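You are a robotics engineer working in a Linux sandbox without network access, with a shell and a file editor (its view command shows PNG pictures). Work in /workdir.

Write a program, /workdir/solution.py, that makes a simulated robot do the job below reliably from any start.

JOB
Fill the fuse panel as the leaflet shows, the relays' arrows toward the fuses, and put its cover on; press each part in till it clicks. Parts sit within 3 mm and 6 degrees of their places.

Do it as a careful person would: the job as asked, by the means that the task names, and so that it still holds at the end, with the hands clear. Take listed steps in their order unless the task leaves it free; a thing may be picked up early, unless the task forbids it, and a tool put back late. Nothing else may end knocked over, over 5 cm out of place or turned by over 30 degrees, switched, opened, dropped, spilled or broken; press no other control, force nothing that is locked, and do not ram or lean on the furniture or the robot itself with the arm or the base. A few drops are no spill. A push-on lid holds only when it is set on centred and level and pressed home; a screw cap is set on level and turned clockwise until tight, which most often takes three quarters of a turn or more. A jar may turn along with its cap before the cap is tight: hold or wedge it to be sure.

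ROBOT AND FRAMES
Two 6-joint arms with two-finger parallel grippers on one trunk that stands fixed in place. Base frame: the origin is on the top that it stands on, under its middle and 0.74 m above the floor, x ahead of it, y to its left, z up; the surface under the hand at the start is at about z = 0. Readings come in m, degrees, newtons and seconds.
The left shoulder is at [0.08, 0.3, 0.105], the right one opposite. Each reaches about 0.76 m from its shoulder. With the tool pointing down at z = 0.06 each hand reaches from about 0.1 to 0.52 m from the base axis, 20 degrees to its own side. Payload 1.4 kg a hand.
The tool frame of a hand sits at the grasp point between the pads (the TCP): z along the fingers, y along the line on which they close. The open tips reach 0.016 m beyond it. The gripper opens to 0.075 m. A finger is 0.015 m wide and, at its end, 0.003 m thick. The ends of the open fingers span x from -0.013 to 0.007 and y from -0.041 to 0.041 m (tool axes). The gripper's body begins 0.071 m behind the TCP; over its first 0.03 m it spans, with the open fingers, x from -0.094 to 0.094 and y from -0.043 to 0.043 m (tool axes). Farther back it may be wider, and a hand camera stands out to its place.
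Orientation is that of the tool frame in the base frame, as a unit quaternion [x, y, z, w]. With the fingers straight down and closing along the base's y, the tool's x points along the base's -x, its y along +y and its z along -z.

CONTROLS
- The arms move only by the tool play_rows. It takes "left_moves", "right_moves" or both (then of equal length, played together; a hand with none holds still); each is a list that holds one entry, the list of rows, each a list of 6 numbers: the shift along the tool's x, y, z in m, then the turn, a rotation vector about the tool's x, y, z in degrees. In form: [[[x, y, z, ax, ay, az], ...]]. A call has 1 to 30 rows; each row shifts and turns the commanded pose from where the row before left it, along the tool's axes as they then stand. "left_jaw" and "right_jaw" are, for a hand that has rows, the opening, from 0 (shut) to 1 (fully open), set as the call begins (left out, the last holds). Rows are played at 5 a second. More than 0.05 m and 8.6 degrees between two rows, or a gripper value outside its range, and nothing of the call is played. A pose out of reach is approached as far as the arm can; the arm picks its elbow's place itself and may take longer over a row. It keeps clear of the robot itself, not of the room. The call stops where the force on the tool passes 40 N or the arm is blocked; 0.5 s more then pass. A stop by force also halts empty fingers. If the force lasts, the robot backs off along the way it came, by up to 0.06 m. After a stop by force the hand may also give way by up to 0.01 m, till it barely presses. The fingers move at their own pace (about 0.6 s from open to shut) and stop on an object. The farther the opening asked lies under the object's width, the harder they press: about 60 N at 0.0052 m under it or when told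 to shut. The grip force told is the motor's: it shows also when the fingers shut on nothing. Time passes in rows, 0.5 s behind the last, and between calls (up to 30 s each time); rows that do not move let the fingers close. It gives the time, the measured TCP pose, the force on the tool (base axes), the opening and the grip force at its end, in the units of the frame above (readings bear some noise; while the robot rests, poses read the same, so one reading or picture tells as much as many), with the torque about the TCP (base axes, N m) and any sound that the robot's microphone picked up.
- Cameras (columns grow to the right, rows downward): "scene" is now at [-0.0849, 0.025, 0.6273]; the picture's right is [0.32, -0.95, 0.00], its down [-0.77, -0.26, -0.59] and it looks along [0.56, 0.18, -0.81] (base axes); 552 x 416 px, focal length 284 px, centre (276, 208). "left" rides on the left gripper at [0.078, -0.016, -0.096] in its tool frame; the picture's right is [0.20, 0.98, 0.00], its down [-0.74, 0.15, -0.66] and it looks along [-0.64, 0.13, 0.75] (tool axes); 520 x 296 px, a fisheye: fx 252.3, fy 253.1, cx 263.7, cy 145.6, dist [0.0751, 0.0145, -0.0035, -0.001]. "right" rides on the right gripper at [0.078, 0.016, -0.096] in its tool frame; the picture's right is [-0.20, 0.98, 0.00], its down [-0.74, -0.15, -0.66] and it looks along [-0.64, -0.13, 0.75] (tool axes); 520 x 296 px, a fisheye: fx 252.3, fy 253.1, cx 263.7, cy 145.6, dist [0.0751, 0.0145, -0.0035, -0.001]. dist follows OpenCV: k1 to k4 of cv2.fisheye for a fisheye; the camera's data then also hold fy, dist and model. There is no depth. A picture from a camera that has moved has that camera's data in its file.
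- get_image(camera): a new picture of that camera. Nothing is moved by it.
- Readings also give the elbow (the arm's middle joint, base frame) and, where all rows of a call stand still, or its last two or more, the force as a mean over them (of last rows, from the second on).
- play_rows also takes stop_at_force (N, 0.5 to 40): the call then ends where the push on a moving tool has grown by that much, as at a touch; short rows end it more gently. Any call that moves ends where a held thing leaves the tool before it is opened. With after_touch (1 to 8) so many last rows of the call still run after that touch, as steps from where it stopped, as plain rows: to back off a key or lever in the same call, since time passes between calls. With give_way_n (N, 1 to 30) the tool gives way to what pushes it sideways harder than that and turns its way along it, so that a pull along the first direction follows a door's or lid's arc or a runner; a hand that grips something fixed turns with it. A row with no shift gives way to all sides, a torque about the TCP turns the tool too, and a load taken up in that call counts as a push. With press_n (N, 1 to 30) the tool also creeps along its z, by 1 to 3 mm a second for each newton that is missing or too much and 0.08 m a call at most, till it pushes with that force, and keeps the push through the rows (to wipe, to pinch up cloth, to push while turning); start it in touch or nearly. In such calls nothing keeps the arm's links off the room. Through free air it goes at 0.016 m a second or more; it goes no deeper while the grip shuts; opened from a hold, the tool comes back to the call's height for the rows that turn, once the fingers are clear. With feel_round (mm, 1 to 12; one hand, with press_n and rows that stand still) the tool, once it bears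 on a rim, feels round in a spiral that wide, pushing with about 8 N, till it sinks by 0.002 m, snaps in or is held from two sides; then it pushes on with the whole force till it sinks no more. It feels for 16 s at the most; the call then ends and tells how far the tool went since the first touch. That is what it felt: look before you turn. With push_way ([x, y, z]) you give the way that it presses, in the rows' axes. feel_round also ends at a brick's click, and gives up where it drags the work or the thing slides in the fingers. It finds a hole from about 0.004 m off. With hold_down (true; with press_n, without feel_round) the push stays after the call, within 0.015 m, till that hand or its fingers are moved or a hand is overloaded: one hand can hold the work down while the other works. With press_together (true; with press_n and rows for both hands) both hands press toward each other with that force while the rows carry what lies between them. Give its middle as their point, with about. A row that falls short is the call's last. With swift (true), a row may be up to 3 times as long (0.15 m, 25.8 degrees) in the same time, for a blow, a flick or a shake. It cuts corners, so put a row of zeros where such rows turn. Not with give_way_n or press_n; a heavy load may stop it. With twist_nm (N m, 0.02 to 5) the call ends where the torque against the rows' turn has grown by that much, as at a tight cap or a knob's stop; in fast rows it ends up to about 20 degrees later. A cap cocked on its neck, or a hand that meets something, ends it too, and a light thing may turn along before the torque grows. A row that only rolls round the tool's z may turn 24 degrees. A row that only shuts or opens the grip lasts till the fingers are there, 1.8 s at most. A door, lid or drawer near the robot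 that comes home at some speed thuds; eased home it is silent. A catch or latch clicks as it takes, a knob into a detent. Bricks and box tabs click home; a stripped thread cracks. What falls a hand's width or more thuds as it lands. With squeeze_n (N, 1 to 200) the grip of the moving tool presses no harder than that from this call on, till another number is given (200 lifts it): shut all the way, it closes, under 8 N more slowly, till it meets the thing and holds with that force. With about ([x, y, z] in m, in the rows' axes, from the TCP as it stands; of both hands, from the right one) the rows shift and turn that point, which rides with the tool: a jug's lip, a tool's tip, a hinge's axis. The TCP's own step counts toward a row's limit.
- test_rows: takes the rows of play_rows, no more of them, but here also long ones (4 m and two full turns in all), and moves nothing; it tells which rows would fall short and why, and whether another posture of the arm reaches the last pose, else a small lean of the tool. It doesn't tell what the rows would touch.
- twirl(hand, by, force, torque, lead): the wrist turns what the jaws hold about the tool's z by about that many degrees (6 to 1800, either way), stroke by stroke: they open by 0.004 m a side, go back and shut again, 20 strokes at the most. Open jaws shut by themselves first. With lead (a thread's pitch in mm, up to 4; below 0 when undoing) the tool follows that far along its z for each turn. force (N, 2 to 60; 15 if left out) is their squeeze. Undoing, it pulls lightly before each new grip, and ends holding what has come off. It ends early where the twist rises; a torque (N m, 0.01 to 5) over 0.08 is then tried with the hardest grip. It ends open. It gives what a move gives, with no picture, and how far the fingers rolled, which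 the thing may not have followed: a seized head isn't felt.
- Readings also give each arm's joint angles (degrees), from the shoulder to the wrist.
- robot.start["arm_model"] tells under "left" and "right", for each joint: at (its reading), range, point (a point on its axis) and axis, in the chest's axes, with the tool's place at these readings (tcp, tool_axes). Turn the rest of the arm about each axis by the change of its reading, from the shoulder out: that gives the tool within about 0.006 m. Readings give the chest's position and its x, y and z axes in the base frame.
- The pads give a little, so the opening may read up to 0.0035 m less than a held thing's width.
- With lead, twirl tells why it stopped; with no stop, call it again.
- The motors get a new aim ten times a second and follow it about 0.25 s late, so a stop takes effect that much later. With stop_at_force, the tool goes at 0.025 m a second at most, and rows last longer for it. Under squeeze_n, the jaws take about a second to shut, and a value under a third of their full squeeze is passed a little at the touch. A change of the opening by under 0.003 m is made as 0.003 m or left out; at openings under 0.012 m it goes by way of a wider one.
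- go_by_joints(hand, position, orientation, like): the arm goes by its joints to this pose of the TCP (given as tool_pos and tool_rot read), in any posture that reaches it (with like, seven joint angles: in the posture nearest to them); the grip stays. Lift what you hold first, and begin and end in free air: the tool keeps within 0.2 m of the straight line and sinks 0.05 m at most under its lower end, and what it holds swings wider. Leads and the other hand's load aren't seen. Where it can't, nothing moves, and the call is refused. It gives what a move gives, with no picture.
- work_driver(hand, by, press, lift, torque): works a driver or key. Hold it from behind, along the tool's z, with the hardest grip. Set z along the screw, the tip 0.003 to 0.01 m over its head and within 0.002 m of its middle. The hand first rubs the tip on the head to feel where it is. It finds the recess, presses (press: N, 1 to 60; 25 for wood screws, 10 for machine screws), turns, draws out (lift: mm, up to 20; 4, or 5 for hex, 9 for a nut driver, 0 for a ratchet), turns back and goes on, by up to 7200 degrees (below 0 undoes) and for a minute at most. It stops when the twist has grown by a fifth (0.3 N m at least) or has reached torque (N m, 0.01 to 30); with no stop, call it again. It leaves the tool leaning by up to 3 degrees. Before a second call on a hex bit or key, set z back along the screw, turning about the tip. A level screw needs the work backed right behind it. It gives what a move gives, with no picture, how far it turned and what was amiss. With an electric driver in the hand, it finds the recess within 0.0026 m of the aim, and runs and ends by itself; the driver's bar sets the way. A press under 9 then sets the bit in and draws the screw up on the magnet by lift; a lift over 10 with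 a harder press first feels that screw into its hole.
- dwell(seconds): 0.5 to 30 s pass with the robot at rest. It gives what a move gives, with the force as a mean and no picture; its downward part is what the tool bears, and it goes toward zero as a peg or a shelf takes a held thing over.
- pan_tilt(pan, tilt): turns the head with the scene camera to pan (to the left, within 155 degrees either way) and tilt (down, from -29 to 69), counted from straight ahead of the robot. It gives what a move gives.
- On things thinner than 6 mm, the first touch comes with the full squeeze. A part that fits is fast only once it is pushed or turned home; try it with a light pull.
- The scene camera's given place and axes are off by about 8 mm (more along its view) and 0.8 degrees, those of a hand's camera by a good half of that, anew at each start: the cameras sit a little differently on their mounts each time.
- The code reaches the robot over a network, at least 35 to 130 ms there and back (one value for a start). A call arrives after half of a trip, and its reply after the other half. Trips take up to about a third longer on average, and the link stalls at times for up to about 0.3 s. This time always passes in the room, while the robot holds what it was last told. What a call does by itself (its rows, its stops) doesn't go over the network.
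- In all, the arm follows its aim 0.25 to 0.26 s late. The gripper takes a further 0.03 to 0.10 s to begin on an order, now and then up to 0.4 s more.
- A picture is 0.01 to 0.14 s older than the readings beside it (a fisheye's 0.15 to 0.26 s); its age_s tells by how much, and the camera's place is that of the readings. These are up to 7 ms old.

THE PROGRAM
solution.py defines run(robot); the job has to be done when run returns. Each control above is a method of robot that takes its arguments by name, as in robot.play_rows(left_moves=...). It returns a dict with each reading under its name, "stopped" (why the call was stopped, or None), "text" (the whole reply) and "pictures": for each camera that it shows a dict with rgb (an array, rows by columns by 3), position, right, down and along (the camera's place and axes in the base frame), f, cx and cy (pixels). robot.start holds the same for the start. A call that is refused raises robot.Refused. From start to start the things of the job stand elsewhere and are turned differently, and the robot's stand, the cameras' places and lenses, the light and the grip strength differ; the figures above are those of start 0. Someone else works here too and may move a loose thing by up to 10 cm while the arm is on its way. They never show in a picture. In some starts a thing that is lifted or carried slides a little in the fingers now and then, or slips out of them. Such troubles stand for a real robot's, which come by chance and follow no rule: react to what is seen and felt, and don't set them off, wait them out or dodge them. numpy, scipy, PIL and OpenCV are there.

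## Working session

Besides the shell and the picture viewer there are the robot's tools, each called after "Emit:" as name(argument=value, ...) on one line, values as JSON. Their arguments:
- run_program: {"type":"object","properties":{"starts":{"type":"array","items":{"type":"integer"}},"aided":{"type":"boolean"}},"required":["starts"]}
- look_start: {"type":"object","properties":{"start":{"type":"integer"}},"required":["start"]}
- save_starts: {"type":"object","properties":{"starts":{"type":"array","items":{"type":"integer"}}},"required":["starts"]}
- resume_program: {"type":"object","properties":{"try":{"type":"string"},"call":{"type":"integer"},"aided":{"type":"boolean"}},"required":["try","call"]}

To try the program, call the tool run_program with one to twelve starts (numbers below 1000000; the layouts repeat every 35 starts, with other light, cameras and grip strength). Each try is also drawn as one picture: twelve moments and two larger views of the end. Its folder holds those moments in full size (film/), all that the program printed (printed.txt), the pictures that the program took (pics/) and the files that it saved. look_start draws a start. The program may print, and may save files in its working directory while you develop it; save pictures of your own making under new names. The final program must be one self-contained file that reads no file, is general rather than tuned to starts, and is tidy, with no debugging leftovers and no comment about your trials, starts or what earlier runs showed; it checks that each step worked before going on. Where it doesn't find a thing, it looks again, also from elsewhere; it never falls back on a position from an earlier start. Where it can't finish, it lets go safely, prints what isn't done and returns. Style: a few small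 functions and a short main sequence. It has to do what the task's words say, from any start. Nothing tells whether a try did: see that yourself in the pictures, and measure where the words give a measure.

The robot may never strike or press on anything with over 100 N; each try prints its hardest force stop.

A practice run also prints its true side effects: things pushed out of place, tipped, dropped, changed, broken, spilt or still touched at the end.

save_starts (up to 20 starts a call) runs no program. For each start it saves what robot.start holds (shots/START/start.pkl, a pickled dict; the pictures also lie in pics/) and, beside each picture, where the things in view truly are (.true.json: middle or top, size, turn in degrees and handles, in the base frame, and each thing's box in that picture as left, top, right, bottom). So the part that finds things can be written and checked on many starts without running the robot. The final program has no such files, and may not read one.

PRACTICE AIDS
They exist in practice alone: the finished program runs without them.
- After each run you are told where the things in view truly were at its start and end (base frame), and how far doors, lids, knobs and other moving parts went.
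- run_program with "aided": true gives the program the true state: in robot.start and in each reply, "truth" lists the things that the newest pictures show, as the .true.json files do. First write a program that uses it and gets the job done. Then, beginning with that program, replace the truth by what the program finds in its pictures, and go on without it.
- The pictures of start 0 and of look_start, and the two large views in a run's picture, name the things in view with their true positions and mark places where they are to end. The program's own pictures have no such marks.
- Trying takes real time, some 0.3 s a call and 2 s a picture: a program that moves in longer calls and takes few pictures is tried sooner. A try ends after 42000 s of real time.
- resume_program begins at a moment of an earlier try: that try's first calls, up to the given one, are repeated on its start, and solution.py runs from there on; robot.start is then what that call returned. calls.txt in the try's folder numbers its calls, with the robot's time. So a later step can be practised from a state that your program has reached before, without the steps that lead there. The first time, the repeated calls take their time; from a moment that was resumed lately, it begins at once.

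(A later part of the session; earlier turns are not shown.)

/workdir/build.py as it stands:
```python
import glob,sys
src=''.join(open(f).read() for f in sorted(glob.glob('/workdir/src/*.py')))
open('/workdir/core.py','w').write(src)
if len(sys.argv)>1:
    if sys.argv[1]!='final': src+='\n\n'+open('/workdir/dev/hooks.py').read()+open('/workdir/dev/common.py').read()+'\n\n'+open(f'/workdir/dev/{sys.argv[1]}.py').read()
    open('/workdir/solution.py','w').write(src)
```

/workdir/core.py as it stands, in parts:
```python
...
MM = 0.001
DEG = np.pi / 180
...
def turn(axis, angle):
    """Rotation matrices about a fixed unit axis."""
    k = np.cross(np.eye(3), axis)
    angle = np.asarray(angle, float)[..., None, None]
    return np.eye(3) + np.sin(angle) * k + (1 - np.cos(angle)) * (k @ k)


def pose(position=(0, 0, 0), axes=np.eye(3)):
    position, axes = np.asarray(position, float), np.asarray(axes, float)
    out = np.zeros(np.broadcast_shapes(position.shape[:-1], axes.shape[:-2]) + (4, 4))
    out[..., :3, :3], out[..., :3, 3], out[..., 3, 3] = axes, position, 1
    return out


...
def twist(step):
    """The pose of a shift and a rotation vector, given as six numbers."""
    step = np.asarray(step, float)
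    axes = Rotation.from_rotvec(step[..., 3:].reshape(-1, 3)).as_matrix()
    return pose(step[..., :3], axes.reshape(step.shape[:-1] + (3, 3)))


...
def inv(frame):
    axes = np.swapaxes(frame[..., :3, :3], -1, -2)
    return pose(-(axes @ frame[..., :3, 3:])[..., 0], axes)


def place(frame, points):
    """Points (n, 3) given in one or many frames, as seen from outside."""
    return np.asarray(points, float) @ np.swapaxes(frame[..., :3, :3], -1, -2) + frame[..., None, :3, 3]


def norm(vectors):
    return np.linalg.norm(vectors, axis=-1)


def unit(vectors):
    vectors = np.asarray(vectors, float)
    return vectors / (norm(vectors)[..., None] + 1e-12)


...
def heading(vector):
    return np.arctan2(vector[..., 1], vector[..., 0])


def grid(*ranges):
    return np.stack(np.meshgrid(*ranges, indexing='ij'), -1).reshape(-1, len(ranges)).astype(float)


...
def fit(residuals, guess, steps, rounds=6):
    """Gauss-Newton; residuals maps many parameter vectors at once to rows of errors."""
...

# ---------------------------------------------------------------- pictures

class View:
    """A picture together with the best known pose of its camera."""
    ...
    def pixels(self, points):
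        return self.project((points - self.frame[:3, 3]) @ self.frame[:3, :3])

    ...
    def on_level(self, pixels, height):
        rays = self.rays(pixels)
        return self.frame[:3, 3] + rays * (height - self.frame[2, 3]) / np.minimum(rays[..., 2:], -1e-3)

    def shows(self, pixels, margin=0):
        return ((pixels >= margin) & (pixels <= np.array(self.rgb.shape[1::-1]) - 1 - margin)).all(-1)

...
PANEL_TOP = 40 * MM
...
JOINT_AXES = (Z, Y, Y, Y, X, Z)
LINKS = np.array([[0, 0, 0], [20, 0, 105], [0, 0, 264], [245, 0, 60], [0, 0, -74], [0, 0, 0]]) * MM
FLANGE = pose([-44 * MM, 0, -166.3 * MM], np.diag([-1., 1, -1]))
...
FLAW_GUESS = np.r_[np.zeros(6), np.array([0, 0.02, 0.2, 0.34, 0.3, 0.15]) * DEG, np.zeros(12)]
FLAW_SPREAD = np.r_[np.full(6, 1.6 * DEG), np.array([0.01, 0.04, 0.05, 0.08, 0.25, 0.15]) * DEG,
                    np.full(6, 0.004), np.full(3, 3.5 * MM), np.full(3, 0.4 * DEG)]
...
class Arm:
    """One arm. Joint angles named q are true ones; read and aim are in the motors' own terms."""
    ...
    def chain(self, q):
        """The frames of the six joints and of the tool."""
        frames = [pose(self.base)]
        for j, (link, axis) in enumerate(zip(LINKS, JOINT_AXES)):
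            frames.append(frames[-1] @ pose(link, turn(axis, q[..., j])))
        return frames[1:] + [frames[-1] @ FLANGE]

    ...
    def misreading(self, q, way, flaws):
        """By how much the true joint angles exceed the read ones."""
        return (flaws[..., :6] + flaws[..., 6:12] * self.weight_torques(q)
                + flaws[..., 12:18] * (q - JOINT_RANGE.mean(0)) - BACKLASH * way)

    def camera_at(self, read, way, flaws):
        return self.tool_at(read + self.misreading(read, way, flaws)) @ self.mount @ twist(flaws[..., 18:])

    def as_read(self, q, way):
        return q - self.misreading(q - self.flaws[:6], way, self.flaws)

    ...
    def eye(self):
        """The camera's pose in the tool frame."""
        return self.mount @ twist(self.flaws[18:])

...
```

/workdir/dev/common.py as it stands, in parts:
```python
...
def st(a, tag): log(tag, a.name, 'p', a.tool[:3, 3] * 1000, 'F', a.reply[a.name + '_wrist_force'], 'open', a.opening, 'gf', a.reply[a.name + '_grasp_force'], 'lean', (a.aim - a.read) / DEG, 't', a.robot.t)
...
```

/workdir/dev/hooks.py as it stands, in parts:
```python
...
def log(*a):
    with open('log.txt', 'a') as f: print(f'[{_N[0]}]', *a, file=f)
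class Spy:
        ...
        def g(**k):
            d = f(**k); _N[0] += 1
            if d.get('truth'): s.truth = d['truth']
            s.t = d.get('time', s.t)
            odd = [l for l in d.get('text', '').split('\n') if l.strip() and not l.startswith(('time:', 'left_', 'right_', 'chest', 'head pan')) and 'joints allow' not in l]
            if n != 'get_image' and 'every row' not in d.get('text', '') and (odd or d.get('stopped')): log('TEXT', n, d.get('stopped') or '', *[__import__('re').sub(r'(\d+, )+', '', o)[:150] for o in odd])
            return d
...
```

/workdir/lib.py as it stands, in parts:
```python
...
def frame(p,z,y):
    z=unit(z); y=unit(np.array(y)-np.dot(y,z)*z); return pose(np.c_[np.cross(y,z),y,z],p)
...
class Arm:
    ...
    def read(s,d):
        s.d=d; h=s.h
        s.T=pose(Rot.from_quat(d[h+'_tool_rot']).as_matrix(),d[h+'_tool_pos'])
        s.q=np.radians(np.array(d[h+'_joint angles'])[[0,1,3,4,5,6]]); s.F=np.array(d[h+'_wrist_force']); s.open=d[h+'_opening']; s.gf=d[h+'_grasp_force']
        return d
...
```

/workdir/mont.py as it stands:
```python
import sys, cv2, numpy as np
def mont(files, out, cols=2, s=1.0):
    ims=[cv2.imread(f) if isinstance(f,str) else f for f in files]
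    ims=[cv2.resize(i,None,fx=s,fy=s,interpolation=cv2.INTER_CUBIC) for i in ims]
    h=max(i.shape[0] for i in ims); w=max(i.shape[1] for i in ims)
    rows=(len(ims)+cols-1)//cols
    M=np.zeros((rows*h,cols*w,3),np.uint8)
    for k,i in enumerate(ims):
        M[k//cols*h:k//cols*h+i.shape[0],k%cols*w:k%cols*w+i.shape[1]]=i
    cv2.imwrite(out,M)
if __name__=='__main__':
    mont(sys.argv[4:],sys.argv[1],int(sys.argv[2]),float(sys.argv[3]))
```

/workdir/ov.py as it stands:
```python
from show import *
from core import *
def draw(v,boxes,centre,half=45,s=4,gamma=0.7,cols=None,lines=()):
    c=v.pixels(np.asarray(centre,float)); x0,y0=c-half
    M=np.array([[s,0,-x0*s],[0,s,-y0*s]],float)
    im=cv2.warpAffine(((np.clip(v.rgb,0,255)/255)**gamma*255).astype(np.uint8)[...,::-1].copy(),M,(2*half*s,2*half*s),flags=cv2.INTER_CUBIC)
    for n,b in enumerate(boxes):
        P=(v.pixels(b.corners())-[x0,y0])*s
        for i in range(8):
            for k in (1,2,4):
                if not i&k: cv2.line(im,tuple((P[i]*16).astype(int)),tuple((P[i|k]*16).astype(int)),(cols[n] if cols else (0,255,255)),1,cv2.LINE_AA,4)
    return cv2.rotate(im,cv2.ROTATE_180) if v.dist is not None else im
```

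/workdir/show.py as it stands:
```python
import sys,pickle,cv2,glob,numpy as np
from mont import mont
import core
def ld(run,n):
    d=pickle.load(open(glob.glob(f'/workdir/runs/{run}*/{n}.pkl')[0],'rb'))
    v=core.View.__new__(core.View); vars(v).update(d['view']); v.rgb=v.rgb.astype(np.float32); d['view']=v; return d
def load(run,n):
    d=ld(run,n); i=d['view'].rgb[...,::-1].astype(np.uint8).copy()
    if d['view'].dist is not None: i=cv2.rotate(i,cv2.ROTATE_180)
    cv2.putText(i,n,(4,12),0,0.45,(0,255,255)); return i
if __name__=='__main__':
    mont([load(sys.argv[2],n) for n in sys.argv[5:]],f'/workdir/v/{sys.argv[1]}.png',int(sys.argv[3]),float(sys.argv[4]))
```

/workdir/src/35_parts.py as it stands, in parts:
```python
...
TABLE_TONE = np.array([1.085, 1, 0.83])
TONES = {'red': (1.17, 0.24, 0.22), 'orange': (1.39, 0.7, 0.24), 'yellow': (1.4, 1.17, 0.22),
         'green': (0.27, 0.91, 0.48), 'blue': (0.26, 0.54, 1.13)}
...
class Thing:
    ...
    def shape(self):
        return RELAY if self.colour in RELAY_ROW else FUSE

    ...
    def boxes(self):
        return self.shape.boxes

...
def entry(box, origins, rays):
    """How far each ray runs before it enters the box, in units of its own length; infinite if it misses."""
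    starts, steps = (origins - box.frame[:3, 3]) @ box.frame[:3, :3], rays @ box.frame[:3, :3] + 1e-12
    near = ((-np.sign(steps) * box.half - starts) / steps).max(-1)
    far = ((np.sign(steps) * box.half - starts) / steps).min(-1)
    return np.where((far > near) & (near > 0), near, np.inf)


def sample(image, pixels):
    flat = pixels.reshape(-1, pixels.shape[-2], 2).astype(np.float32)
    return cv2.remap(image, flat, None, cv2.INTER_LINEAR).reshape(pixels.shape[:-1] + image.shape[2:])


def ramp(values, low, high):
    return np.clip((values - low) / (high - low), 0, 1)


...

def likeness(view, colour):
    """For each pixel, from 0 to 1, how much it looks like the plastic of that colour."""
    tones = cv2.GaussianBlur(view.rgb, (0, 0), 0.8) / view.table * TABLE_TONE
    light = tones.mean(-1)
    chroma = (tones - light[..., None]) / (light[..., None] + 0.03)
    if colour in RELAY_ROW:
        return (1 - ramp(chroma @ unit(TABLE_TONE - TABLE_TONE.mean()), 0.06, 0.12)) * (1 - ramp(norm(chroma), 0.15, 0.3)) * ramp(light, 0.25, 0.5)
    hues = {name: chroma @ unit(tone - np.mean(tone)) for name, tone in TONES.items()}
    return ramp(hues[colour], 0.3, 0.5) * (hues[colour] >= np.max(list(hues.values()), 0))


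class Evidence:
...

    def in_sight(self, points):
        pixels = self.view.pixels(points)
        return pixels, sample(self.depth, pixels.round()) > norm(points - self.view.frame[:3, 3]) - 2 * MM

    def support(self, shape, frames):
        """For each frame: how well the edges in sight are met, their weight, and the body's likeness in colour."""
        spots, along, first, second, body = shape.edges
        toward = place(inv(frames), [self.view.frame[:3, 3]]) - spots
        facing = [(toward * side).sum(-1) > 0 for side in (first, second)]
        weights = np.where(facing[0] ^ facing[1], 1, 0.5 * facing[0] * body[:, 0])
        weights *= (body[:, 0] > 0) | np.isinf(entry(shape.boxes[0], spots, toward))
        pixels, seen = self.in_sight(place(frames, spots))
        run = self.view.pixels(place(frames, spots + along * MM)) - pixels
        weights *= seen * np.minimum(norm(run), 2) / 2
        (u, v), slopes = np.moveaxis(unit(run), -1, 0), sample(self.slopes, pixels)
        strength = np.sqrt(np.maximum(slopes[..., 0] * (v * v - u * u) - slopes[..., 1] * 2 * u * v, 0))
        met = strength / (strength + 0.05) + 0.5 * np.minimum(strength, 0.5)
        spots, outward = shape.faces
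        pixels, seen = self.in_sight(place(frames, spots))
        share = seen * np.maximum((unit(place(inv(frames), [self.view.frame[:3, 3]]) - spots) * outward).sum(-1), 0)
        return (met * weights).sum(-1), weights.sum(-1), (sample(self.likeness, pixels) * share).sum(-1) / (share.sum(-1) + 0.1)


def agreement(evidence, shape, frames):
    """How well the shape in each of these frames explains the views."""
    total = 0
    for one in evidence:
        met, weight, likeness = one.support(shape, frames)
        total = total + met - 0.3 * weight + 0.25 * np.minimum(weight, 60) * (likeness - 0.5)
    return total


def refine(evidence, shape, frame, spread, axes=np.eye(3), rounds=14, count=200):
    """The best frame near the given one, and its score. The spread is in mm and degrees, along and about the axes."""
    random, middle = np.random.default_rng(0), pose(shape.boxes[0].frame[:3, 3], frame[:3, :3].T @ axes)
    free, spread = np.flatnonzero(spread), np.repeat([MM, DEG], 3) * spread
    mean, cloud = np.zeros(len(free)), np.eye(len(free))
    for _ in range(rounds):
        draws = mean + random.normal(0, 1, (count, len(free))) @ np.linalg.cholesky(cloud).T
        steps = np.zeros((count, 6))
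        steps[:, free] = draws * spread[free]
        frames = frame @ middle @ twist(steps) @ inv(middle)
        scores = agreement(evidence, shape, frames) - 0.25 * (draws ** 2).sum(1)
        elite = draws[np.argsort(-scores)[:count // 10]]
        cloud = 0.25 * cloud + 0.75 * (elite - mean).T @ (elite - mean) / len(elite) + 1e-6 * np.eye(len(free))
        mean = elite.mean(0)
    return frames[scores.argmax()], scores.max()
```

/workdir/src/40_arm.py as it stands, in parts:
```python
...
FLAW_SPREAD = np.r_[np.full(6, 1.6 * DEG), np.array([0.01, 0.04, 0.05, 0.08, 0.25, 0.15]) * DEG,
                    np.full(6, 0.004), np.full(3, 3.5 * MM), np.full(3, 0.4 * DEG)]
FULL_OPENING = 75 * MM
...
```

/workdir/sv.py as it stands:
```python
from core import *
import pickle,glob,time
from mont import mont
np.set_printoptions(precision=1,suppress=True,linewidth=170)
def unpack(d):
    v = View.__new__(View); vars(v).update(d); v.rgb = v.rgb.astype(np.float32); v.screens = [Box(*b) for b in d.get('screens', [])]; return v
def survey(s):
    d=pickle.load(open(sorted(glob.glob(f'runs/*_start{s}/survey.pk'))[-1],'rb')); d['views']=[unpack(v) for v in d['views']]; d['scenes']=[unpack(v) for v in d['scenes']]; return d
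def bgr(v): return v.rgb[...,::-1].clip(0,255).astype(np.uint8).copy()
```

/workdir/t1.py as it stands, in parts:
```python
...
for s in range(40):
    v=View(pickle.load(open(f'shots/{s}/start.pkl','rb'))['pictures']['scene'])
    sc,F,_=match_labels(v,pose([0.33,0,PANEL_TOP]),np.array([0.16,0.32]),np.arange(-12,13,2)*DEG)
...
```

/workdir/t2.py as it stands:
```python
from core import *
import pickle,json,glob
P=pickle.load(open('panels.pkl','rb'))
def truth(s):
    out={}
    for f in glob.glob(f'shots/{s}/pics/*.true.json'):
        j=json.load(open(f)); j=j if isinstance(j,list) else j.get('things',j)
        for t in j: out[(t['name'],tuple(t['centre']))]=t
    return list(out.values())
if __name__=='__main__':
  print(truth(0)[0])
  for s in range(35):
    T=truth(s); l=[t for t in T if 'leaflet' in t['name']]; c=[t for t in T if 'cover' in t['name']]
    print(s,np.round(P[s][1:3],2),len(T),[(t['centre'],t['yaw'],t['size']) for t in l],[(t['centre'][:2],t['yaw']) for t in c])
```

```bash
cd /workdir && grep -A1 -B1 "TEXT" runs/022_start19/log.txt | tail -5 | cut -c1-330; cat > t9.py <<'E'
from sv import *
ims=[]
for s in (6,7,12,14,16,17,20,25,27,31):
    d=survey(s); st=pickle.load(open(f'runs/022_start{s}/cal.state','rb')); start=pickle.load(open(f'shots/{s}/start.pkl','rb'))
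    n=int([l for l in open(f'runs/022_start{s}/log.txt') if 'views' in l][0].split()[2])
    for i,(name,vs) in enumerate((('left',d['views'][n:]),('right',d['views'][:n]))):
        a=Arm(type('R',(),dict(start=start)),name); a.flaws=st['arms'][i]['flaws']
        m=np.percentile([v.rgb for v in vs],75,axis=0); v=View(start['pictures'][name],a.eye); v0=View(start['pictures'][name],a.mount)
        c=v0.pixels(np.array([6,0,16])*MM); g=m.mean(-1); x0,y0=int(c[0])-30,int(c[1])-30; G=g[y0:y0+60,x0:x0+60]
        dark=G<(np.percentile(G,90)+np.percentile(G,3))/2; ys,xs=np.nonzero(dark); k=np.argmin(ys+0.2*a.side*(xs)*0); tip=np.array([xs[ys<=ys.min()+1].mean()+x0,ys.min()+y0])
        print(s,name,a.flaws[18:]/np.repeat([MM,DEG],3),a.eye[:3,3]*1000,'tip-nominal',tip-c,'tip-calibrated',tip-v.pixels(np.array([6,0,16])*MM),'panel y',round(d['panel'][1,3],2))
        im=cv2.resize(m[y0:y0+60,x0:x0+60,::-1].astype(np.uint8),None,fx=2,fy=2)
        for w,col in ((v,(0,0,255)),(v0,(0,255,0))): cv2.circle(im,tuple(((w.pixels(np.array([6,0,16])*MM)-[x0,y0])*2).astype(int)),2,col,-1)
        ims.append(im)
mont(ims,'v/a.png',10,1)
E
rm -f v/a.png; python3 t9.py
```

```text
[42] left 9 [ 0.    0.53 -0.18  1.83  2.19 -0.55] [ 79.09 -16.04 -87.32] [ 275.72 -146.24   39.99] 77.1
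[76] TEXT play_rows  right hand out of reach, approached as far as the arm can: row 12 (row 12: the arm would meet the robot's body; short by 0.002 m and 4.0 degrees)
6 left [-3.1  1.4  4.5 -0.1 -0.  -0. ] [ 73.4 -18.2 -93.5] tip-nominal [ 6.6 -4.4] tip-calibrated [0.3 0.1] panel y -0.19
6 right [ 1.3 -0.7 -1.1  0.2  0.2  0. ] [ 79.   17.5 -96.4] tip-nominal [-5.2 -2.4] tip-calibrated [-2.1 -4.8] panel y -0.19
7 left [  1.1  -0.  -11.9   0.1   0.4   0.3] [  85.9  -16.5 -105. ] tip-nominal [-5.4  4.6] tip-calibrated [-1.4  1.3] panel y -0.2
7 right [ 3.1 -3.1 -1.6  0.2  0.5  0.3] [ 80.7  19.7 -95.1] tip-nominal [-6.1  7.6] tip-calibrated [1.8 0.5] panel y -0.2
12 left [-3.5 -1.6  5.7 -0.2  0.1  0.1] [ 74.8 -18.9 -90.7] tip-nominal [7.5 2.6] tip-calibrated [0.8 2.2] panel y 0.2
12 right [-0.5 -5.3 -8.4  0.1 -0.4 -0.6] [ 87.4  17.4 -98.8] tip-nominal [2.  7.6] tip-calibrated [-1.  -4.3] panel y 0.2
14 left [ 2.2 -3.  -1.7 -0.1 -0.  -0.1] [ 81.8 -14.5 -95.4] tip-nominal [-4.4  5.6] tip-calibrated [-0.3  0.4] panel y 0.2
14 right [-3.2 -5.4 -9.4  0.2 -0.2 -0.2] [ 88.7  14.9 -99.5] tip-nominal [ 9.  11.6] tip-calibrated [ 2.1 -1. ] panel y 0.2
16 left [ 1.5  0.1 -0.3  0.9 -0.  -0.2] [ 78.4 -14.6 -96.3] tip-nominal [-2.4  2.6] tip-calibrated [ 0.  -1.3] panel y -0.2
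16 right [ 8.6  0.8 -5.2  0.3  0.  -0.3] [  79.1   25.  -100.5] tip-nominal [-14.2   2.6] tip-calibrated [1.2 1.4] panel y -0.2
17 left [1.7 1.6 9.  0.1 0.2 0.2] [ 71.3 -12.9 -90.3] tip-nominal [-3.7 -5.4] tip-calibrated [ 0.7 -0.2] panel y 0.21
17 right [-0.7 -5.8 -9.2  0.3  0.2  0. ] [ 88.3  17.4 -99.1] tip-nominal [ 2.3 13.6] tip-calibrated [ 1.7 -0.1] panel y 0.21
20 left [-1.5 -3.8  1.6 -0.   0.3  0.2] [ 79.5 -17.9 -92.3] tip-nominal [3.1 8.6] tip-calibrated [1.5 1.9] panel y 0.09
20 right [ 2.6  0.9 -2.6  0.2 -0.1 -0.3] [ 78.4  18.7 -98.6] tip-nominal [-3.7 -0.4] tip-calibrated [ 0.5 -0. ] panel y 0.09
25 left [-1.9  2.6  0.2  0.2 -0.3 -0.1] [ 75.5 -17.4 -97.6] tip-nominal [ 4.8 -3.4] tip-calibrated [-0.1  0.7] panel y -0.15
25 right [ 3.8 -0.2  5.8  0.6 -0.4 -0.3] [ 73.7  19.  -91.5] tip-nominal [-3.8 -0.4] tip-calibrated [ 1.7 -2. ] panel y -0.15
27 left [ -3.    1.  -12.3   0.4   0.8   0.5] [  84.6  -20.4 -105.9] tip-nominal [0.2 3.6] tip-calibrated [-1.2  0.9] panel y 0.01
27 right [ 0.8  1.3 -7.1 -0.1 -0.1 -0.1] [  81.4   17.5 -102.2] tip-nominal [0.3 0.6] tip-calibrated [1.4 1.8] panel y 0.01
31 left [-1.2 -0.8  5.2 -0.  -0.   0. ] [ 75.  -16.6 -91.5] tip-nominal [-0.4  0.6] tip-calibrated [-2.8  0.5] panel y -0.15
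31 right [ 4.8 -1.4 -4.4  0.3  0.2  0.1] [ 80.9  21.5 -98.4] tip-nominal [-9.2  7.6] tip-calibrated [0.3 2.4] panel y -0.15
```

View /workdir/v/a.png

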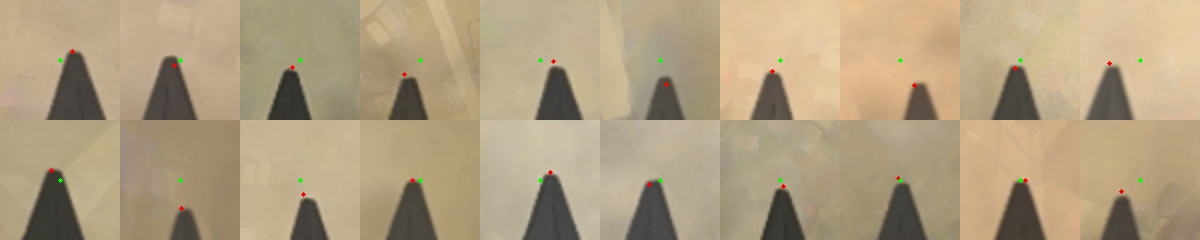

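```bash
cd /workdir && cat > t9.py <<'E'
from sv import *
from ov import draw
ims=[]
for s in (6,7,12,14,16,17,20,25,31):
    d=survey(s)
    for t,v in d['close']:
        v=unpack(v); im=draw(v,[],np.array(t['centre']),54,1,0.6); im=cv2.resize(im,None,fx=1.35,fy=1.35,interpolation=cv2.INTER_CUBIC); cv2.putText(im,str(s),(2,12),0,0.45,(0,255,255)); ims.append(im)
mont(ims,'v/a.png',9,1)
E
rm -f v/a.png; python3 t9.py
```

```text
(no output)
```

View /workdir/v/a.png

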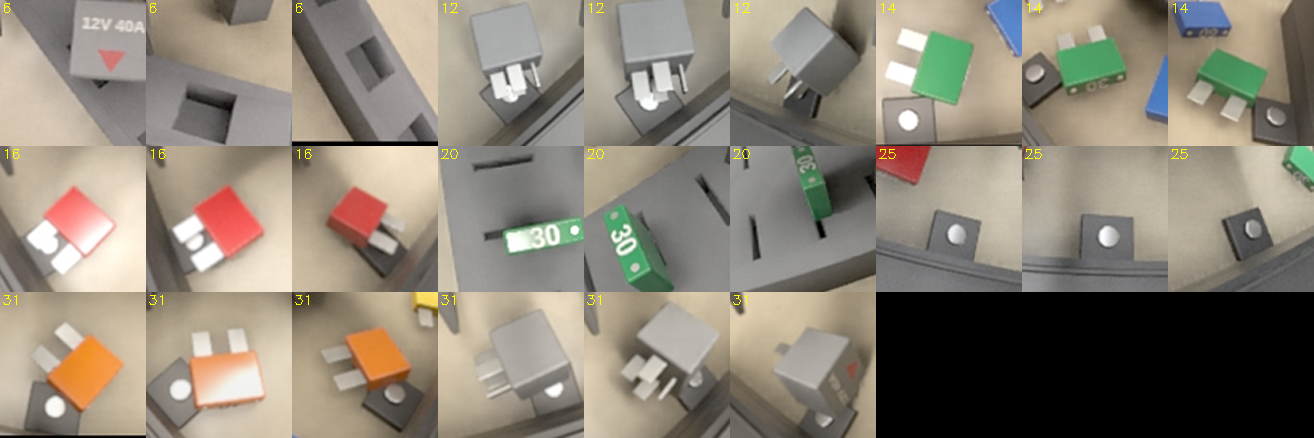

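```bash
cd /workdir && python3 - <<'E'
p='src/35_parts.py'; s=open(p).read()
a=s.index('def likeness(view, colour)'); b=s.index('    def in_sight')
s=s[:a]+'''def depth_map(view, boxes):
    """For each pixel, how far away the nearest of these boxes is."""
    height, width = view.rgb.shape[:2]
    eye, rays = view.frame[:3, 3], view.rays(grid(range(0, height, 2), range(0, width, 2))[:, ::-1] + 0.5)
    depth = np.full(len(rays), 9, np.float32)
    for box in boxes:
        middle = box.frame[:3, 3] - eye
        spare = middle @ middle - box.half @ box.half
        near = rays @ middle > (np.sqrt(spare) if spare > 0 else -9)
        depth[near] = np.minimum(depth[near], entry(box, eye, rays[near]))
    return depth.reshape(height // 2, -1).repeat(2, 0).repeat(2, 1)


class Evidence:
    """What a view tells about things: its edges, its colours, and what hides them."""

    def __init__(self, view, screens=()):
        self.view, self.eye = view, view.frame[:3, 3]
        tones = np.log(cv2.GaussianBlur(view.rgb, (0, 0), 0.7) + 15)
        dx, dy = (cv2.Sobel(tones, cv2.CV_32F, *order, scale=1 / 8) for order in ((1, 0), (0, 1)))
        dx, dy = (np.dstack([d.mean(-1), 2 * (d - d.mean(-1, keepdims=True))]) for d in (dx, dy))
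        self.slopes = np.dstack([(dx * dx - dy * dy).sum(-1), 2 * (dx * dy).sum(-1)])
        self.veil = cv2.erode(depth_map(view, view.screens), np.ones((5, 5)))
        self.depth = np.minimum(self.veil, depth_map(view, screens))
        tones = np.float32(cv2.GaussianBlur(view.rgb, (0, 0), 0.8) / view.table * TABLE_TONE)
        self.light = tones.mean(-1)
        chroma = (tones - self.light[..., None]) / (self.light[..., None] + 0.03)
        hues = {name: chroma @ np.float32(unit(tone - np.mean(tone))) for name, tone in TONES.items()}
        strongest = np.max(list(hues.values()), 0)
        self.likeness = {name: ramp(hue, 0.3, 0.5) * (hue == strongest) for name, hue in hues.items()}
        warmth, pale = chroma @ np.float32(unit(TABLE_TONE - TABLE_TONE.mean())), 1 - ramp(strongest, 0.28, 0.4)
        self.bare = ramp(warmth, 0.08, 0.13) * pale * ramp(self.light, 0.15, 0.3)
        self.neutral = (1 - ramp(warmth, 0.06, 0.12)) * (1 - ramp(strongest, 0.15, 0.3))
        self.likeness['grey'] = self.likeness['white'] = self.neutral * ramp(self.light, 0.25, 0.5)

'''+s[b:]
s=s.replace("norm(points - self.view.frame[:3, 3]) - 2 * MM","norm(points - self.eye) - 2 * MM").replace("[self.view.frame[:3, 3]]","[self.eye]")
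s=s.replace("def support(self, shape, frames):","def support(self, thing, frames):").replace("spots, along, first, second, body = shape.edges","spots, along, first, second, body = thing.shape.edges").replace("entry(shape.boxes[0], spots","entry(thing.boxes[0], spots").replace("spots, outward = shape.faces","spots, outward = thing.shape.faces").replace("sample(self.likeness, pixels)","sample(self.likeness[thing.colour], pixels)")
s=s.replace("def agreement(evidence, shape, frames):","def agreement(evidence, thing, frames):").replace("one.support(shape, frames)","one.support(thing, frames)").replace("How well the shape in each","How well the thing in each")
s=s.replace("def refine(evidence, shape, frame, spread,","def refine(evidence, thing, frame, spread,").replace("pose(shape.boxes[0].frame[:3, 3], frame","pose(thing.boxes[0].frame[:3, 3], frame").replace("agreement(evidence, shape, frames) - 0.25","agreement(evidence, thing, frames) - 0.25")
open(p,'w').write(s)
p='src/40_arm.py'; s=open(p).read()
s=s.replace("np.full(3, 3.5 * MM), np.full(3, 0.4 * DEG)]","np.array([3.5, 3.5, 7]) * MM, np.full(3, 0.4 * DEG)]"); open(p,'w').write(s)
E
python3 build.py; cat > t9.py <<'E'
from sv import *
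ims=[]
for s in (6,7,17,27):
    d=survey(s); P=d['panel']@pose([0,0,-PANEL_TOP]); t=time.time(); E=[Evidence(v) for v in d['views']]; print(time.time()-t)
    xs,ys=np.arange(-170,181)*2*MM,np.arange(-285,286)*2*MM; pts=place(P,grid(xs,ys,[0])).reshape(len(xs),len(ys),3)
    best=np.zeros(pts.shape[:2]); cov=best.copy(); col=np.zeros(pts.shape); sh=best.copy()
    for e in E:
        px,seen=e.in_sight(pts); r=pts-e.eye; w=seen*(-unit(r)[...,2]*0.252/norm(r)); ok=w>0.35
        best=np.maximum(best,sample(e.bare,px)*ok); cov+=ok; m=w>sh; col[m]=sample(e.view.rgb/np.float32(e.view.table)*150,px)[m]; sh=np.maximum(sh,w)
    im=np.dstack([best*255,best*255,np.where(cov>0,best*255,120)]).astype(np.uint8)[::-1,::-1].copy()
    for t in d['truth']:
        p=place(inv(P),[t['centre']])[0]; cv2.circle(im,(int(285-p[1]*500),int(180-p[0]*500)),2,(0,200,0),-1)
    ims+=[im]
mont(ims,'v/a.png',2,1)
E
rm -f v/a.png; python3 t9.py
```

```text
1.5153584480285645
1.3575294017791748
1.3002572059631348
1.6641857624053955
```

View /workdir/v/a.png

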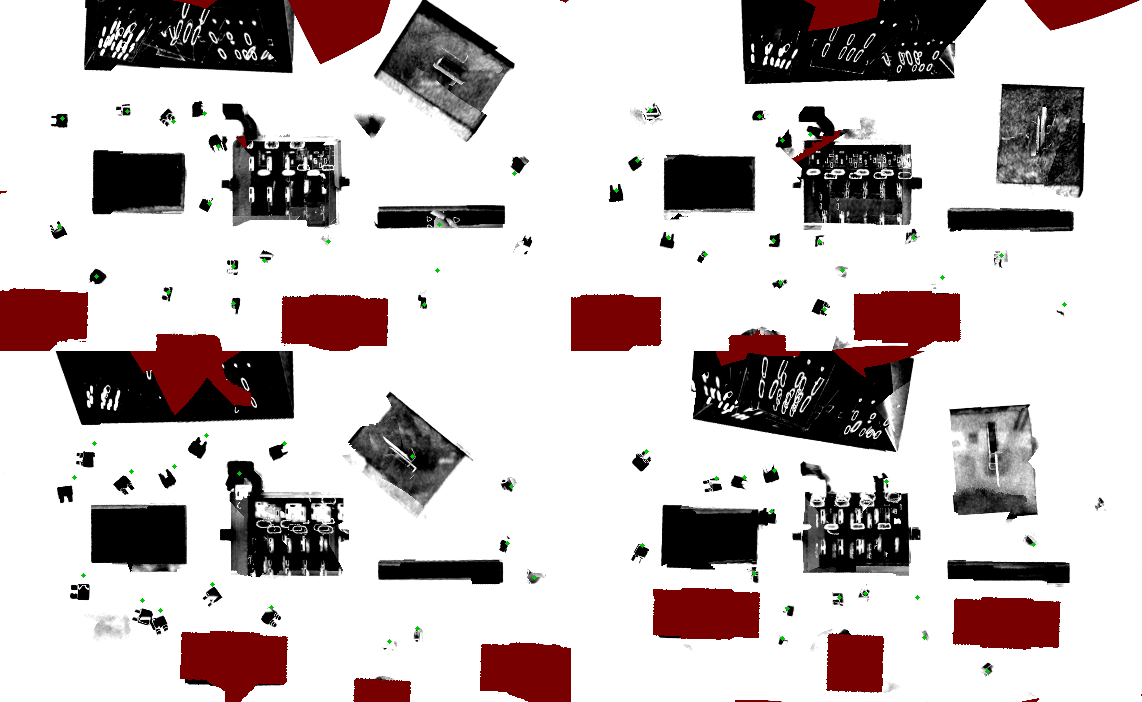

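```bash
cd /workdir && cat > t9.py <<'E'
from sv import *
import core
np.set_printoptions(precision=2)
for s in (6,7,12,14,16,17,20,25,27,31):
    d=survey(s); st=pickle.load(open(f'runs/022_start{s}/cal.state','rb')); start=pickle.load(open(f'shots/{s}/start.pkl','rb'))
    arms=[Arm(type('R',(),dict(start=start)),n) for n in ('left','right')]
    for a,b in zip(arms,st['arms']): a.flaws,a.sightings=b['flaws'],b['sightings']
    P=st['panel']; out=[]
    for a in arms:
        r,w,seen=(np.array(c) for c in zip(*a.sightings)); e=place(a.camera_at(r,w,a.flaws)@seen,grid((-60,40),(-70,70),[0])*MM)-place(P,grid((-60,40),(-70,70),[0])*MM); out.append(np.sqrt((e**2).mean())*1000)
    print(s,'P',P[:2,3]*1000,round(heading(P[:3,0])/DEG,1),'scene',d['rough'][:2,3]*1000,round(heading(d['rough'][:3,0])/DEG,1),'rms',np.array(out),'L',arms[0].flaws[:6]/DEG,'R',arms[1].flaws[:6]/DEG)
E
python3 t9.py
```

```text
6 P [ 337.94 -194.97] 1.3 scene [ 324.38 -217.48] 0.0 rms [0.76 0.95] L [ 1.25  0.01 -0.7   0.62  0.64  0.96] R [ 1.67  0.31 -2.33 -1.09 -1.15  1.15]
7 P [ 333.39 -201.08] -0.6 scene [ 343.57 -201.1 ] 0.0 rms [0.81 0.68] L [ 0.33  0.42 -0.6  -0.35 -0.67  0.03] R [-1.9  -0.27  0.46 -1.1   2.81 -1.33]
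12 P [330.57 195.4 ] -0.8 scene [320.98 197.78] 0.0 rms [0.69 1.18] L [-0.98 -0.16 -0.57 -0.67  0.11  0.71] R [-1.62  0.3  -1.    2.98  0.58  1.94]
14 P [324.96 203.73] 1.4 scene [319.71 202.57] 0.0 rms [0.59 1.  ] L [ 2.25 -0.05 -0.6   1.7  -2.63 -0.47] R [-0.1   1.03 -1.53  0.85  1.58  5.42]
16 P [ 332.05 -202.67] -0.1 scene [ 333.62 -211.81] 0.0 rms [0.78 0.88] L [-0.33  0.29 -0.75 -0.24  0.99  1.69] R [-1.86 -0.42  0.27 -0.98  2.79  2.07]
17 P [314.7  206.74] 2.3 scene [329.48 184.  ] 0.0 rms [0.54 0.58] L [ 2.65 -0.36  0.23  3.53 -1.56 -0.98] R [ 1.91  0.77 -0.71 -0.03 -0.7   4.02]
20 P [333.42  88.9 ] -1.9 scene [329.64  98.17] 0.0 rms [0.52 0.94] L [-2.43 -0.58  1.32 -2.87  1.21  3.11] R [-1.98  0.47 -0.83  2.74 -1.37  0.98]
25 P [ 333.49 -146.33] 0.6 scene [ 326.23 -158.83] 0.0 rms [0.37 0.68] L [ 0.57 -0.06 -0.26  0.19  0.08 -1.61] R [ 0.93 -0.21 -0.34 -0.95 -1.74 -2.31]
27 P [233.39   5.49] 1.8 scene [231.81 -14.19] 0.0 rms [0.7  0.83] L [ 2.17  0.48 -0.21  1.64  0.4   1.62] R [ 1.06  0.26 -0.62 -2.39  1.27 -0.45]
31 P [ 327.53 -150.74] -0.5 scene [ 347.84 -152.28] 0.0 rms [0.87 0.89] L [ 1.08  0.03 -0.27  0.73 -1.8  -0.06] R [-0.3  -0.42  0.38  0.1  -0.22 -2.69]
```

```bash
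cd /workdir && cat > t10.py <<'E'
from sv import *
from t2 import truth
np.set_printoptions(precision=2)
COL = {'twenty': 'yellow', 'thirty': 'green', 'forty': 'orange', 'fifty': 'red', 'sixty': 'blue'}
out={}
for s in (6,7,12,14,16,17,20,25,27,31):
    d=survey(s); st=pickle.load(open(f'runs/022_start{s}/cal.state','rb')); start=pickle.load(open(f'shots/{s}/start.pkl','rb'))
    arms=[Arm(type('R',(),dict(start=start)),n) for n in ('left','right')]
    for a,b in zip(arms,st['arms']): a.flaws,a.sightings=b['flaws'],b['sightings']
    n=int([l for l in open(f'runs/022_start{s}/log.txt') if 'views' in l][0].split()[2]); obs=[]
    T=[(COL[t['name'].split()[0]],np.array([*t['centre'][:2],0.00445])-0.00635*turn(Z,t['yaw']*DEG)@X) for t in truth(s) if 'amp' in t['name'] and t['centre'][2]<0.0055]
    for i,v in enumerate(d['views']):
        k=int(i<n); a=arms[k]; q=a.solve(v.frame@inv(a.eye))[0]; read=a.as_read(q,0); e=Evidence(v)
        for c in TONES:
            N,lab,stats,cen=cv2.connectedComponentsWithStats((e.likeness[c]>0.5).astype(np.uint8))
            for j in range(1,N):
                p=v.on_level(cen[j],0.0045); r=p-e.eye; area=stats[j,4]*(norm(r)/0.252)**2; u=np.abs(unit(r)); ex=630*u[2]+250*norm(u[:2])
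                if norm(r)>0.42 or not 0.8<area/ex<1.25 or (cv2.dilate((lab==j).astype(np.uint8),np.ones((5,5)))*(e.veil<norm(r))).any() or not v.shows(cen[j],25): continue
                m=sorted([(norm(x-p),tuple(x)) for cc,x in T if cc==c])
                if m and m[0][0]<0.04 and (len(m)<2 or m[1][0]>1.5*m[0][0]): obs.append((k,read,v.frame[:3,:3].T@v.rays(cen[j]),np.array(m[0][1])))
    out[s]=(obs,st); print(s,len(obs),sum(o[0] for o in obs))
pickle.dump(out,open('obs.pk','wb'))
E
python3 t10.py; cat > t11.py <<'E'
from sv import *
import sys
np.set_printoptions(precision=1,linewidth=200)
O=pickle.load(open('obs.pk','rb')); start=pickle.load(open('shots/0/start.pkl','rb')); A=[Arm(type('R',(),dict(start=start)),n) for n in ('left','right')]
cor=grid((-60,40),(-70,70),[0])*MM
def cam(a,read,way,f,x):
    q=read+a.misreading(read,way,f); F=pose(a.base)@twist(x[...,:6])
    for j,(link,axis) in enumerate(zip(LINKS,JOINT_AXES)): F=F@pose(link+x[...,6+6*j:9+6*j],turn(axis,q[...,j]))@twist(x[...,6+6*j:12+6*j]*[0,0,0,1,1,1])
    return F@FLANGE@a.mount@twist(f[...,18:])
def solve(s,XS,verbose=False,FS=FLAW_SPREAD):
    obs,st=O[s]; free=np.flatnonzero(XS); n=24+len(free)
    def parts(tr):
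        P=pose(np.c_[tr[:,:2],np.full(len(tr),PANEL_TOP)],turn(Z,tr[:,2]))[:,None]; pri=[];sg=[];ob=[]
        for k,a in enumerate(A):
            z=tr[:,3+k*n:3+(k+1)*n]; f=FLAW_GUESS+z[:,:24]*FS; x=np.zeros((len(tr),42)); x[:,free]=z[:,24:]*XS[free]; pri.append(z)
            r,w,seen=(np.array(c) for c in zip(*st['arms'][k]['sightings']))
            sg.append((place(inv(cam(a,r,w,f[:,None],x[:,None]))@P,cor)-place(seen,cor)).reshape(len(tr),-1)/MM)
            o=[o for o in obs if o[0]==k]
            if o:
                r,ray,pt=(np.array(c) for c in list(zip(*o))[1:]); C=inv(cam(a,r,0,f[:,None],x[:,None])); loc=(C[...,:3,:3]@pt[...,None])[...,0]+C[...,:3,3]
                ob.append((loc-(loc*ray).sum(-1,keepdims=True)*ray).reshape(len(tr),-1)/MM)
        return [np.concatenate(v,1) for v in (pri,sg,ob)]
    def res(tr): p,g,o=parts(tr); return np.concatenate([p*0.9,g/0.8,o/1.0],1)
    P=st['panel']; b=fit(res,np.r_[P[:2,3],heading(P[:3,0]),np.zeros(2*n)],np.r_[np.full(3,1e-6),np.full(2*n,1e-3)],10); p,g,o=parts(b[None])
    if verbose:
        print(s,b[:2]*1000,round(b[2]/DEG,1),'rms',g.std().round(2),o.std().round(2))
        for k in (0,1): z=b[3+k*n:3+(k+1)*n]; print('   ',z[:6]*FS[:6]/DEG,'sag',z[6:12],'scale',z[12:18],'cam',z[18:24],z[24:])
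    return (p**2).sum(),g.std(),o.std(),b
if __name__=='__main__':
    def XS(**k):
        x=np.zeros(42)
        if 'basep' in k: x[:3]=3*MM
        if 'baser' in k: x[3:5]=0.5*DEG
        if 'links' in k: x[12:].reshape(5,6)[:,:3]=2*MM
        if 'axes' in k: x[12:].reshape(5,6)[:,3:]=0.4*DEG
        return x
    for s in (6,17,20,27): solve(s,XS(),True)
    for k in ([],['basep'],['baser'],['links'],['axes'],['basep','baser','links','axes']):
        print(k,np.mean([solve(s,XS(**dict.fromkeys(k)))[:3] for s in O],0).round(2).tolist())
E
python3 t11.py
```

```text
6 32 15
7 22 7
12 15 0
14 26 0
16 33 11
17 13 0
20 19 1
25 24 9
27 24 7
31 31 5
6 [ 334.1 -199.9] 1.1 rms 0.98 1.7
    [-0.4  1.  -1.6  0.5  0.7  1.4] sag [-0.  -0.2  0.3  3.6 -0.5 -0.7] scale [-3.8 -0.9 -0.7 -0.6 -2.5 -0.2] cam [-0.8  0.9  0.5 -0.5 -0.2 -0.3] []
    [ 0.8 -0.7 -0.1 -1.6 -1.1  1.9] sag [-0.   1.7 -0.8  0.4 -0.2 -0.4] scale [-0.4  1.   0.5 -1.8 -1.7 -0.7] cam [ 0.6  1.  -0.6  0.3  0.6 -0. ] []
17 [324.2 192.1] 0.7 rms 0.8 4.86
    [ 0.1  2.7 -4.   4.7 -1.5 -0.4] sag [-0.  -7.5  1.2  0.8  0.3  0. ] scale [-4.1 -0.4  2.7 -1.  -0.2  1. ] cam [ 0.5 -1.5  2.2  0.7  1.1  0.8] []
    [ 0.1 -0.2  3.4 -1.2 -0.8  3.8] sag [-0.  -2.3 -7.2 -0.1  0.8  0.2] scale [ 0.6 -0.1 -3.7 -0.1 -0.5 -1.2] cam [-0.2 -1.2 -1.5  0.7  0.4 -0. ] []
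20 [334.6 101.5] -0.4 rms 0.92 2.44
    [-0.3 -1.6  4.3 -3.8  1.2  2.9] sag [ -0.    1.3 -10.8   1.4  -0.1   0. ] scale [ 1.7  1.  -1.3 -0.5  1.4 -1.8] cam [-0.6 -0.1 -0.3 -0.6  1.   0.6] []
    [-0.6  2.7 -4.3  3.6 -1.3  1.4] sag [ 0.  -0.3 -0.3  0.5 -1.5 -0.1] scale [-2.8 -0.4  4.3 -0.6  0.8 -1. ] cam [ 1.  -0.3 -0.3 -0.1 -0.6 -1.6] []
27 [235.4  -3.7] 1.0 rms 0.94 3.44
    [ 0.7  2.1 -3.1  2.9  0.5  1.5] sag [ 0.  -1.7  1.   1.4 -0.4 -0.1] scale [-5.  -2.5  0.1 -1.7 -2.4  0.8] cam [-1.  -0.4 -1.3  1.5  2.   1.4] []
    [-0.1 -0.6  1.5 -3.1  1.3 -0.3] sag [-0.   1.3 -1.  -0.3  0.9 -0.3] scale [-0.   1.  -2.4  0.3  1.  -1.1] cam [ 0.4  1.6 -1.5 -0.  -0.4 -0.4] []
[] [91.98, 0.89, 2.48]
['basep'] [62.26, 0.82, 1.27]
['baser'] [81.98, 0.8, 2.34]
['links'] [73.23, 0.78, 2.31]
['axes'] [125.03, 0.81, 2.24]
['basep', 'baser', 'links', 'axes'] [69.99, 0.59, 1.03]
```

```bash
cd /workdir && cat > t12.py <<'E'
from t11 import *
def XS(bp=0,br=0,l=0,ax=0):
    x=np.zeros(42); x[:3]=np.array(bp)*MM; x[3:5]=br*DEG; x[12:].reshape(5,6)[:,:3]=l*MM; x[12:].reshape(5,6)[:,3:]=ax*DEG; return x
for s in O:
    *r,b=solve(s,XS(10)); z=b[3:].reshape(2,-1); print(s,np.round(r,2),b[:2]*1000,round(b[2]/DEG,1),'base',z[:,24:].ravel()*10,'off',(z[:,:6]*1.6).ravel())
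for k in (dict(bp=10),dict(bp=10,br=0.5),dict(bp=10,l=1.5),dict(bp=10,ax=0.3),dict(bp=10,br=0.5,l=1.5,ax=0.3)):
    R=[solve(s,XS(**k)) for s in O]; print(k,np.mean([r[:3] for r in R],0).round(2).tolist())
Z_=np.concatenate([r[3][3:].reshape(2,-1) for r in R]); print(Z_.mean(0)); print(Z_.std(0))
E
python3 t12.py
```

```text
6 [31.6  0.9  1.1] [ 330.5 -199.7] 0.3 base [ 7.2  0.6 -2.8 -4.7  5.   1.9] off [-0.6 -0.4 -0.4  0.7  0.7  1.5 -0.1 -0.5  0.4 -2.  -1.1  2.1]
7 [42.8  0.8  1.3] [ 332.6 -201.9] 0.2 base [ 3.3  0.3  3.2  3.  -5.9  1.3] off [ 0.2  0.2 -0.2 -0.3 -0.6  1.2 -0.7 -0.1  1.  -1.3  2.8 -1.8]
12 [63.   0.9  1. ] [331.  199.4] -0.1 base [-0.3  0.7  1.7  4.   9.4 -8.2] off [-0.2 -0.4 -0.4 -0.3  0.1  0.8 -1.8 -1.  -0.3  3.5  0.7  2.4]
14 [59.   0.8  0.9] [331.6 200.5] -0.0 base [10.   4.3  1.6 -7.2  7.3 -1.6] off [ 0.5 -0.   0.4  1.6 -2.6 -0.1 -1.9  0.5 -0.8  0.7  1.6  5.7]
16 [65.6  1.   2.3] [ 330.1 -201.2] -0.1 base [-1.  -0.3 -5.3 -0.  -2.8  2.6] off [-0.8 -0.3 -1.1 -0.   0.9  1.8 -0.9 -0.1  0.5 -0.8  2.9  1. ]
17 [42.2  0.6  1.6] [332.4 199.5] 0.1 base [22.4  1.1 -4.  -2.5  5.4 -2.3] off [ 0.6 -0.6 -0.   4.3 -1.5 -1.1 -0.4  0.4 -0.2 -0.  -0.7  4.2]
20 [28.8  0.8  0.7] [331.1  99.6] 0.2 base [-9.9  0.5  2.  15.8  0.8 -0.9] off [-0.4 -0.6  0.4 -3.6  1.2  3.1  0.5  0.1 -0.2  2.4 -1.4  0.6]
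25 [22.1  0.6  0.7] [ 330.1 -150.8] -0.0 base [ 1.7  0.   0.6 -1.9 -2.2  1.2] off [-0.2  0.2 -0.8  0.2  0.1 -1.5  0.9 -0.1  0.2 -1.3 -1.7 -2.8]
27 [25.7  0.8  1.2] [232.2   0.4] 0.1 base [11.8  2.7 -0.6 -6.9 -2.6  3. ] off [-0.2  0.3 -0.3  1.6  0.3  2.6 -0.   0.7 -0.6 -2.8  1.4 -1.2]
31 [83.8  0.9  1.8] [ 331.1 -147.8] -0.1 base [11.3  3.   0.6  8.1 -1.3 -3.8] off [ 0.5 -0.2  1.2  0.3 -1.7  1.1  0.8 -0.5  1.5  1.1 -0.2 -3.5]
{'bp': 10} [46.47, 0.82, 1.27]
{'bp': 10, 'br': 0.5} [55.32, 0.71, 1.12]
{'bp': 10, 'l': 1.5} [51.58, 0.73, 1.2]
{'bp': 10, 'ax': 0.3} [56.8, 0.75, 1.23]
{'bp': 10, 'br': 0.5, 'l': 1.5, 'ax': 0.3} [56.77, 0.6, 1.03]
[ 0.   0.  -0.1  0.1  0.1  0.4  0.   0.2 -0.7  0.1  0.3 -0.1 -0.2  0.6 -0.1 -0.7 -0.8 -1.   0.2 -0.  -0.4  0.2  0.1 -0.1  0.5  0.1 -0.1 -0.2 -1.3 -0.6 -0.  -0.  -0.   0.  -0.1  0.  -0.  -0.2  0.
 -0.  -0.1  0.2 -0.   0.1  0.   0.  -0.1 -0.1 -0.   0.4  0.  -0.4  0.  -0.1 -0.1  0.1  0.   0.2  0. ]
[0.3 0.4 0.4 1.1 0.8 1.3 0.  0.4 0.6 0.4 1.2 0.3 0.8 0.6 0.4 0.6 0.8 0.7 0.7 0.6 0.8 0.5 0.4 0.4 0.8 0.3 0.4 0.9 0.9 0.6 0.2 0.  0.8 0.1 0.9 0.1 0.2 1.  1.  0.1 0.6 0.7 0.2 0.2 0.1 0.1 0.6 0.4 0.2
 0.9 0.1 1.  0.1 0.4 0.8 0.2 0.4 0.4 0.1]
```

```bash
cd /workdir && cat > t12.py <<'E'
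from t11 import *
def XS(bp=0,br=0,l=0,ax=0):
    x=np.zeros(42); x[:3]=np.array(bp)*MM; x[3:5]=br*DEG; x[12:].reshape(5,6)[:,:3]=l*MM; x[12:].reshape(5,6)[:,3:]=ax*DEG; return x
FS=FLAW_SPREAD.copy(); FS[:6]=np.array([0.7,0.7,0.7,2.2,1.7,2.5])*DEG
for s in O:
    *r,b=solve(s,XS(12),FS=FS); z=b[3:].reshape(2,-1); st=pickle.load(open(f'shots/{s}/start.pkl','rb')); o=[]
    for k,n in enumerate(('left','right')):
        a=Arm(type('R',(),dict(start=st)),n); f=FLAW_GUESS+z[k,:24]*FS; x=np.zeros(42); x[:3]=z[k,24:]*0.012
        e=(a.chain(a.read)[2][:3,3]-st[n+'_elbow'])*1000
        T=cam(a,a.read,0,f,x)@inv(a.mount@twist(f[18:])); o+=[n[0],'base',x[:3]*1000,'tcp err',(T[:3,3]-st[n+'_tool_pos'])*1000,'elbow',e]
    print(s,np.round(r[1:],1),*o)
E
python3 t12.py
```

```text
6 [0.9 1.1] l base [ 7.2  0.5 -2.5] tcp err [ 3.5 -1.8 -4. ] elbow [-0.5 -0.6 -0.3] r base [-4.8  4.9  1.9] tcp err [ 2.9 -0.6 -4. ] elbow [-0.4  0.1  0.5]
7 [0.8 1.3] l base [3.3 0.3 3.2] tcp err [ 4.7 -1.3 -3.3] elbow [ 0.6 -0.1 -0.4] r base [ 3.  -6.2  1.4] tcp err [ 4.1 -0.2 -5. ] elbow [-0.7  0.2  0.3]
12 [0.9 1. ] l base [-0.3  0.5  1.8] tcp err [ 3.  -1.  -2.6] elbow [ 0.2 -0.3 -0.2] r base [ 4.8  8.4 -6.8] tcp err [-9.5 -0.4 -3.8] elbow [-0.   0.3  0.3]
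14 [0.8 0.9] l base [9.9 4.3 1.4] tcp err [ 2.5 -0.  -1.3] elbow [ 0.4 -0.3 -0.1] r base [-6.4  7.9 -2.6] tcp err [-7.6 -2.5 -5.2] elbow [-0.8  0.   0.4]
16 [1.  2.3] l base [-0.9 -0.4 -5.1] tcp err [ 3.9 -3.6 -4. ] elbow [ 0.2 -0.1 -0. ] r base [ 0.1 -3.2  2.6] tcp err [ 2.5 -0.9 -4. ] elbow [-0.3  0.   0.3]
17 [0.5 1.6] l base [22.3  1.2 -4. ] tcp err [ 2.1  0.8 -1.6] elbow [ 0.1  0.4 -0.1] r base [-2.2  5.7 -2.7] tcp err [-1.3 -2.2 -5.2] elbow [-0.2  0.4  0.1]
20 [0.8 0.7] l base [-10.    0.4   2.1] tcp err [ 2.2 -1.1 -2.5] elbow [-0.  -0.3  0.1] r base [15.8  1.1 -1. ] tcp err [ 4.7 -0.8 -0.8] elbow [ 0.1  0.4 -0.3]
25 [0.6 0.7] l base [ 2.  -0.1  0.5] tcp err [ 2.1  0.6 -1.2] elbow [ 0.5 -0.4 -0. ] r base [-1.9 -2.1  1.2] tcp err [ 1.5 -0.  -2.8] elbow [-0.2  0.2  0.1]
27 [0.8 1.2] l base [11.9  2.6 -0.5] tcp err [ 3.8  0.3 -3.9] elbow [ 0.2 -0.2 -0.1] r base [-6.6 -2.3  3.2] tcp err [ 4.6  2.7 -5.1] elbow [-0.3  0.2 -0.1]
31 [0.9 1.8] l base [11.1  3.2  0.7] tcp err [ 2.7  0.5 -4. ] elbow [0.1 0.1 0.1] r base [ 7.6 -1.5 -3.5] tcp err [ 3.8  5.2 -4.2] elbow [0.2 0.3 0.4]
```

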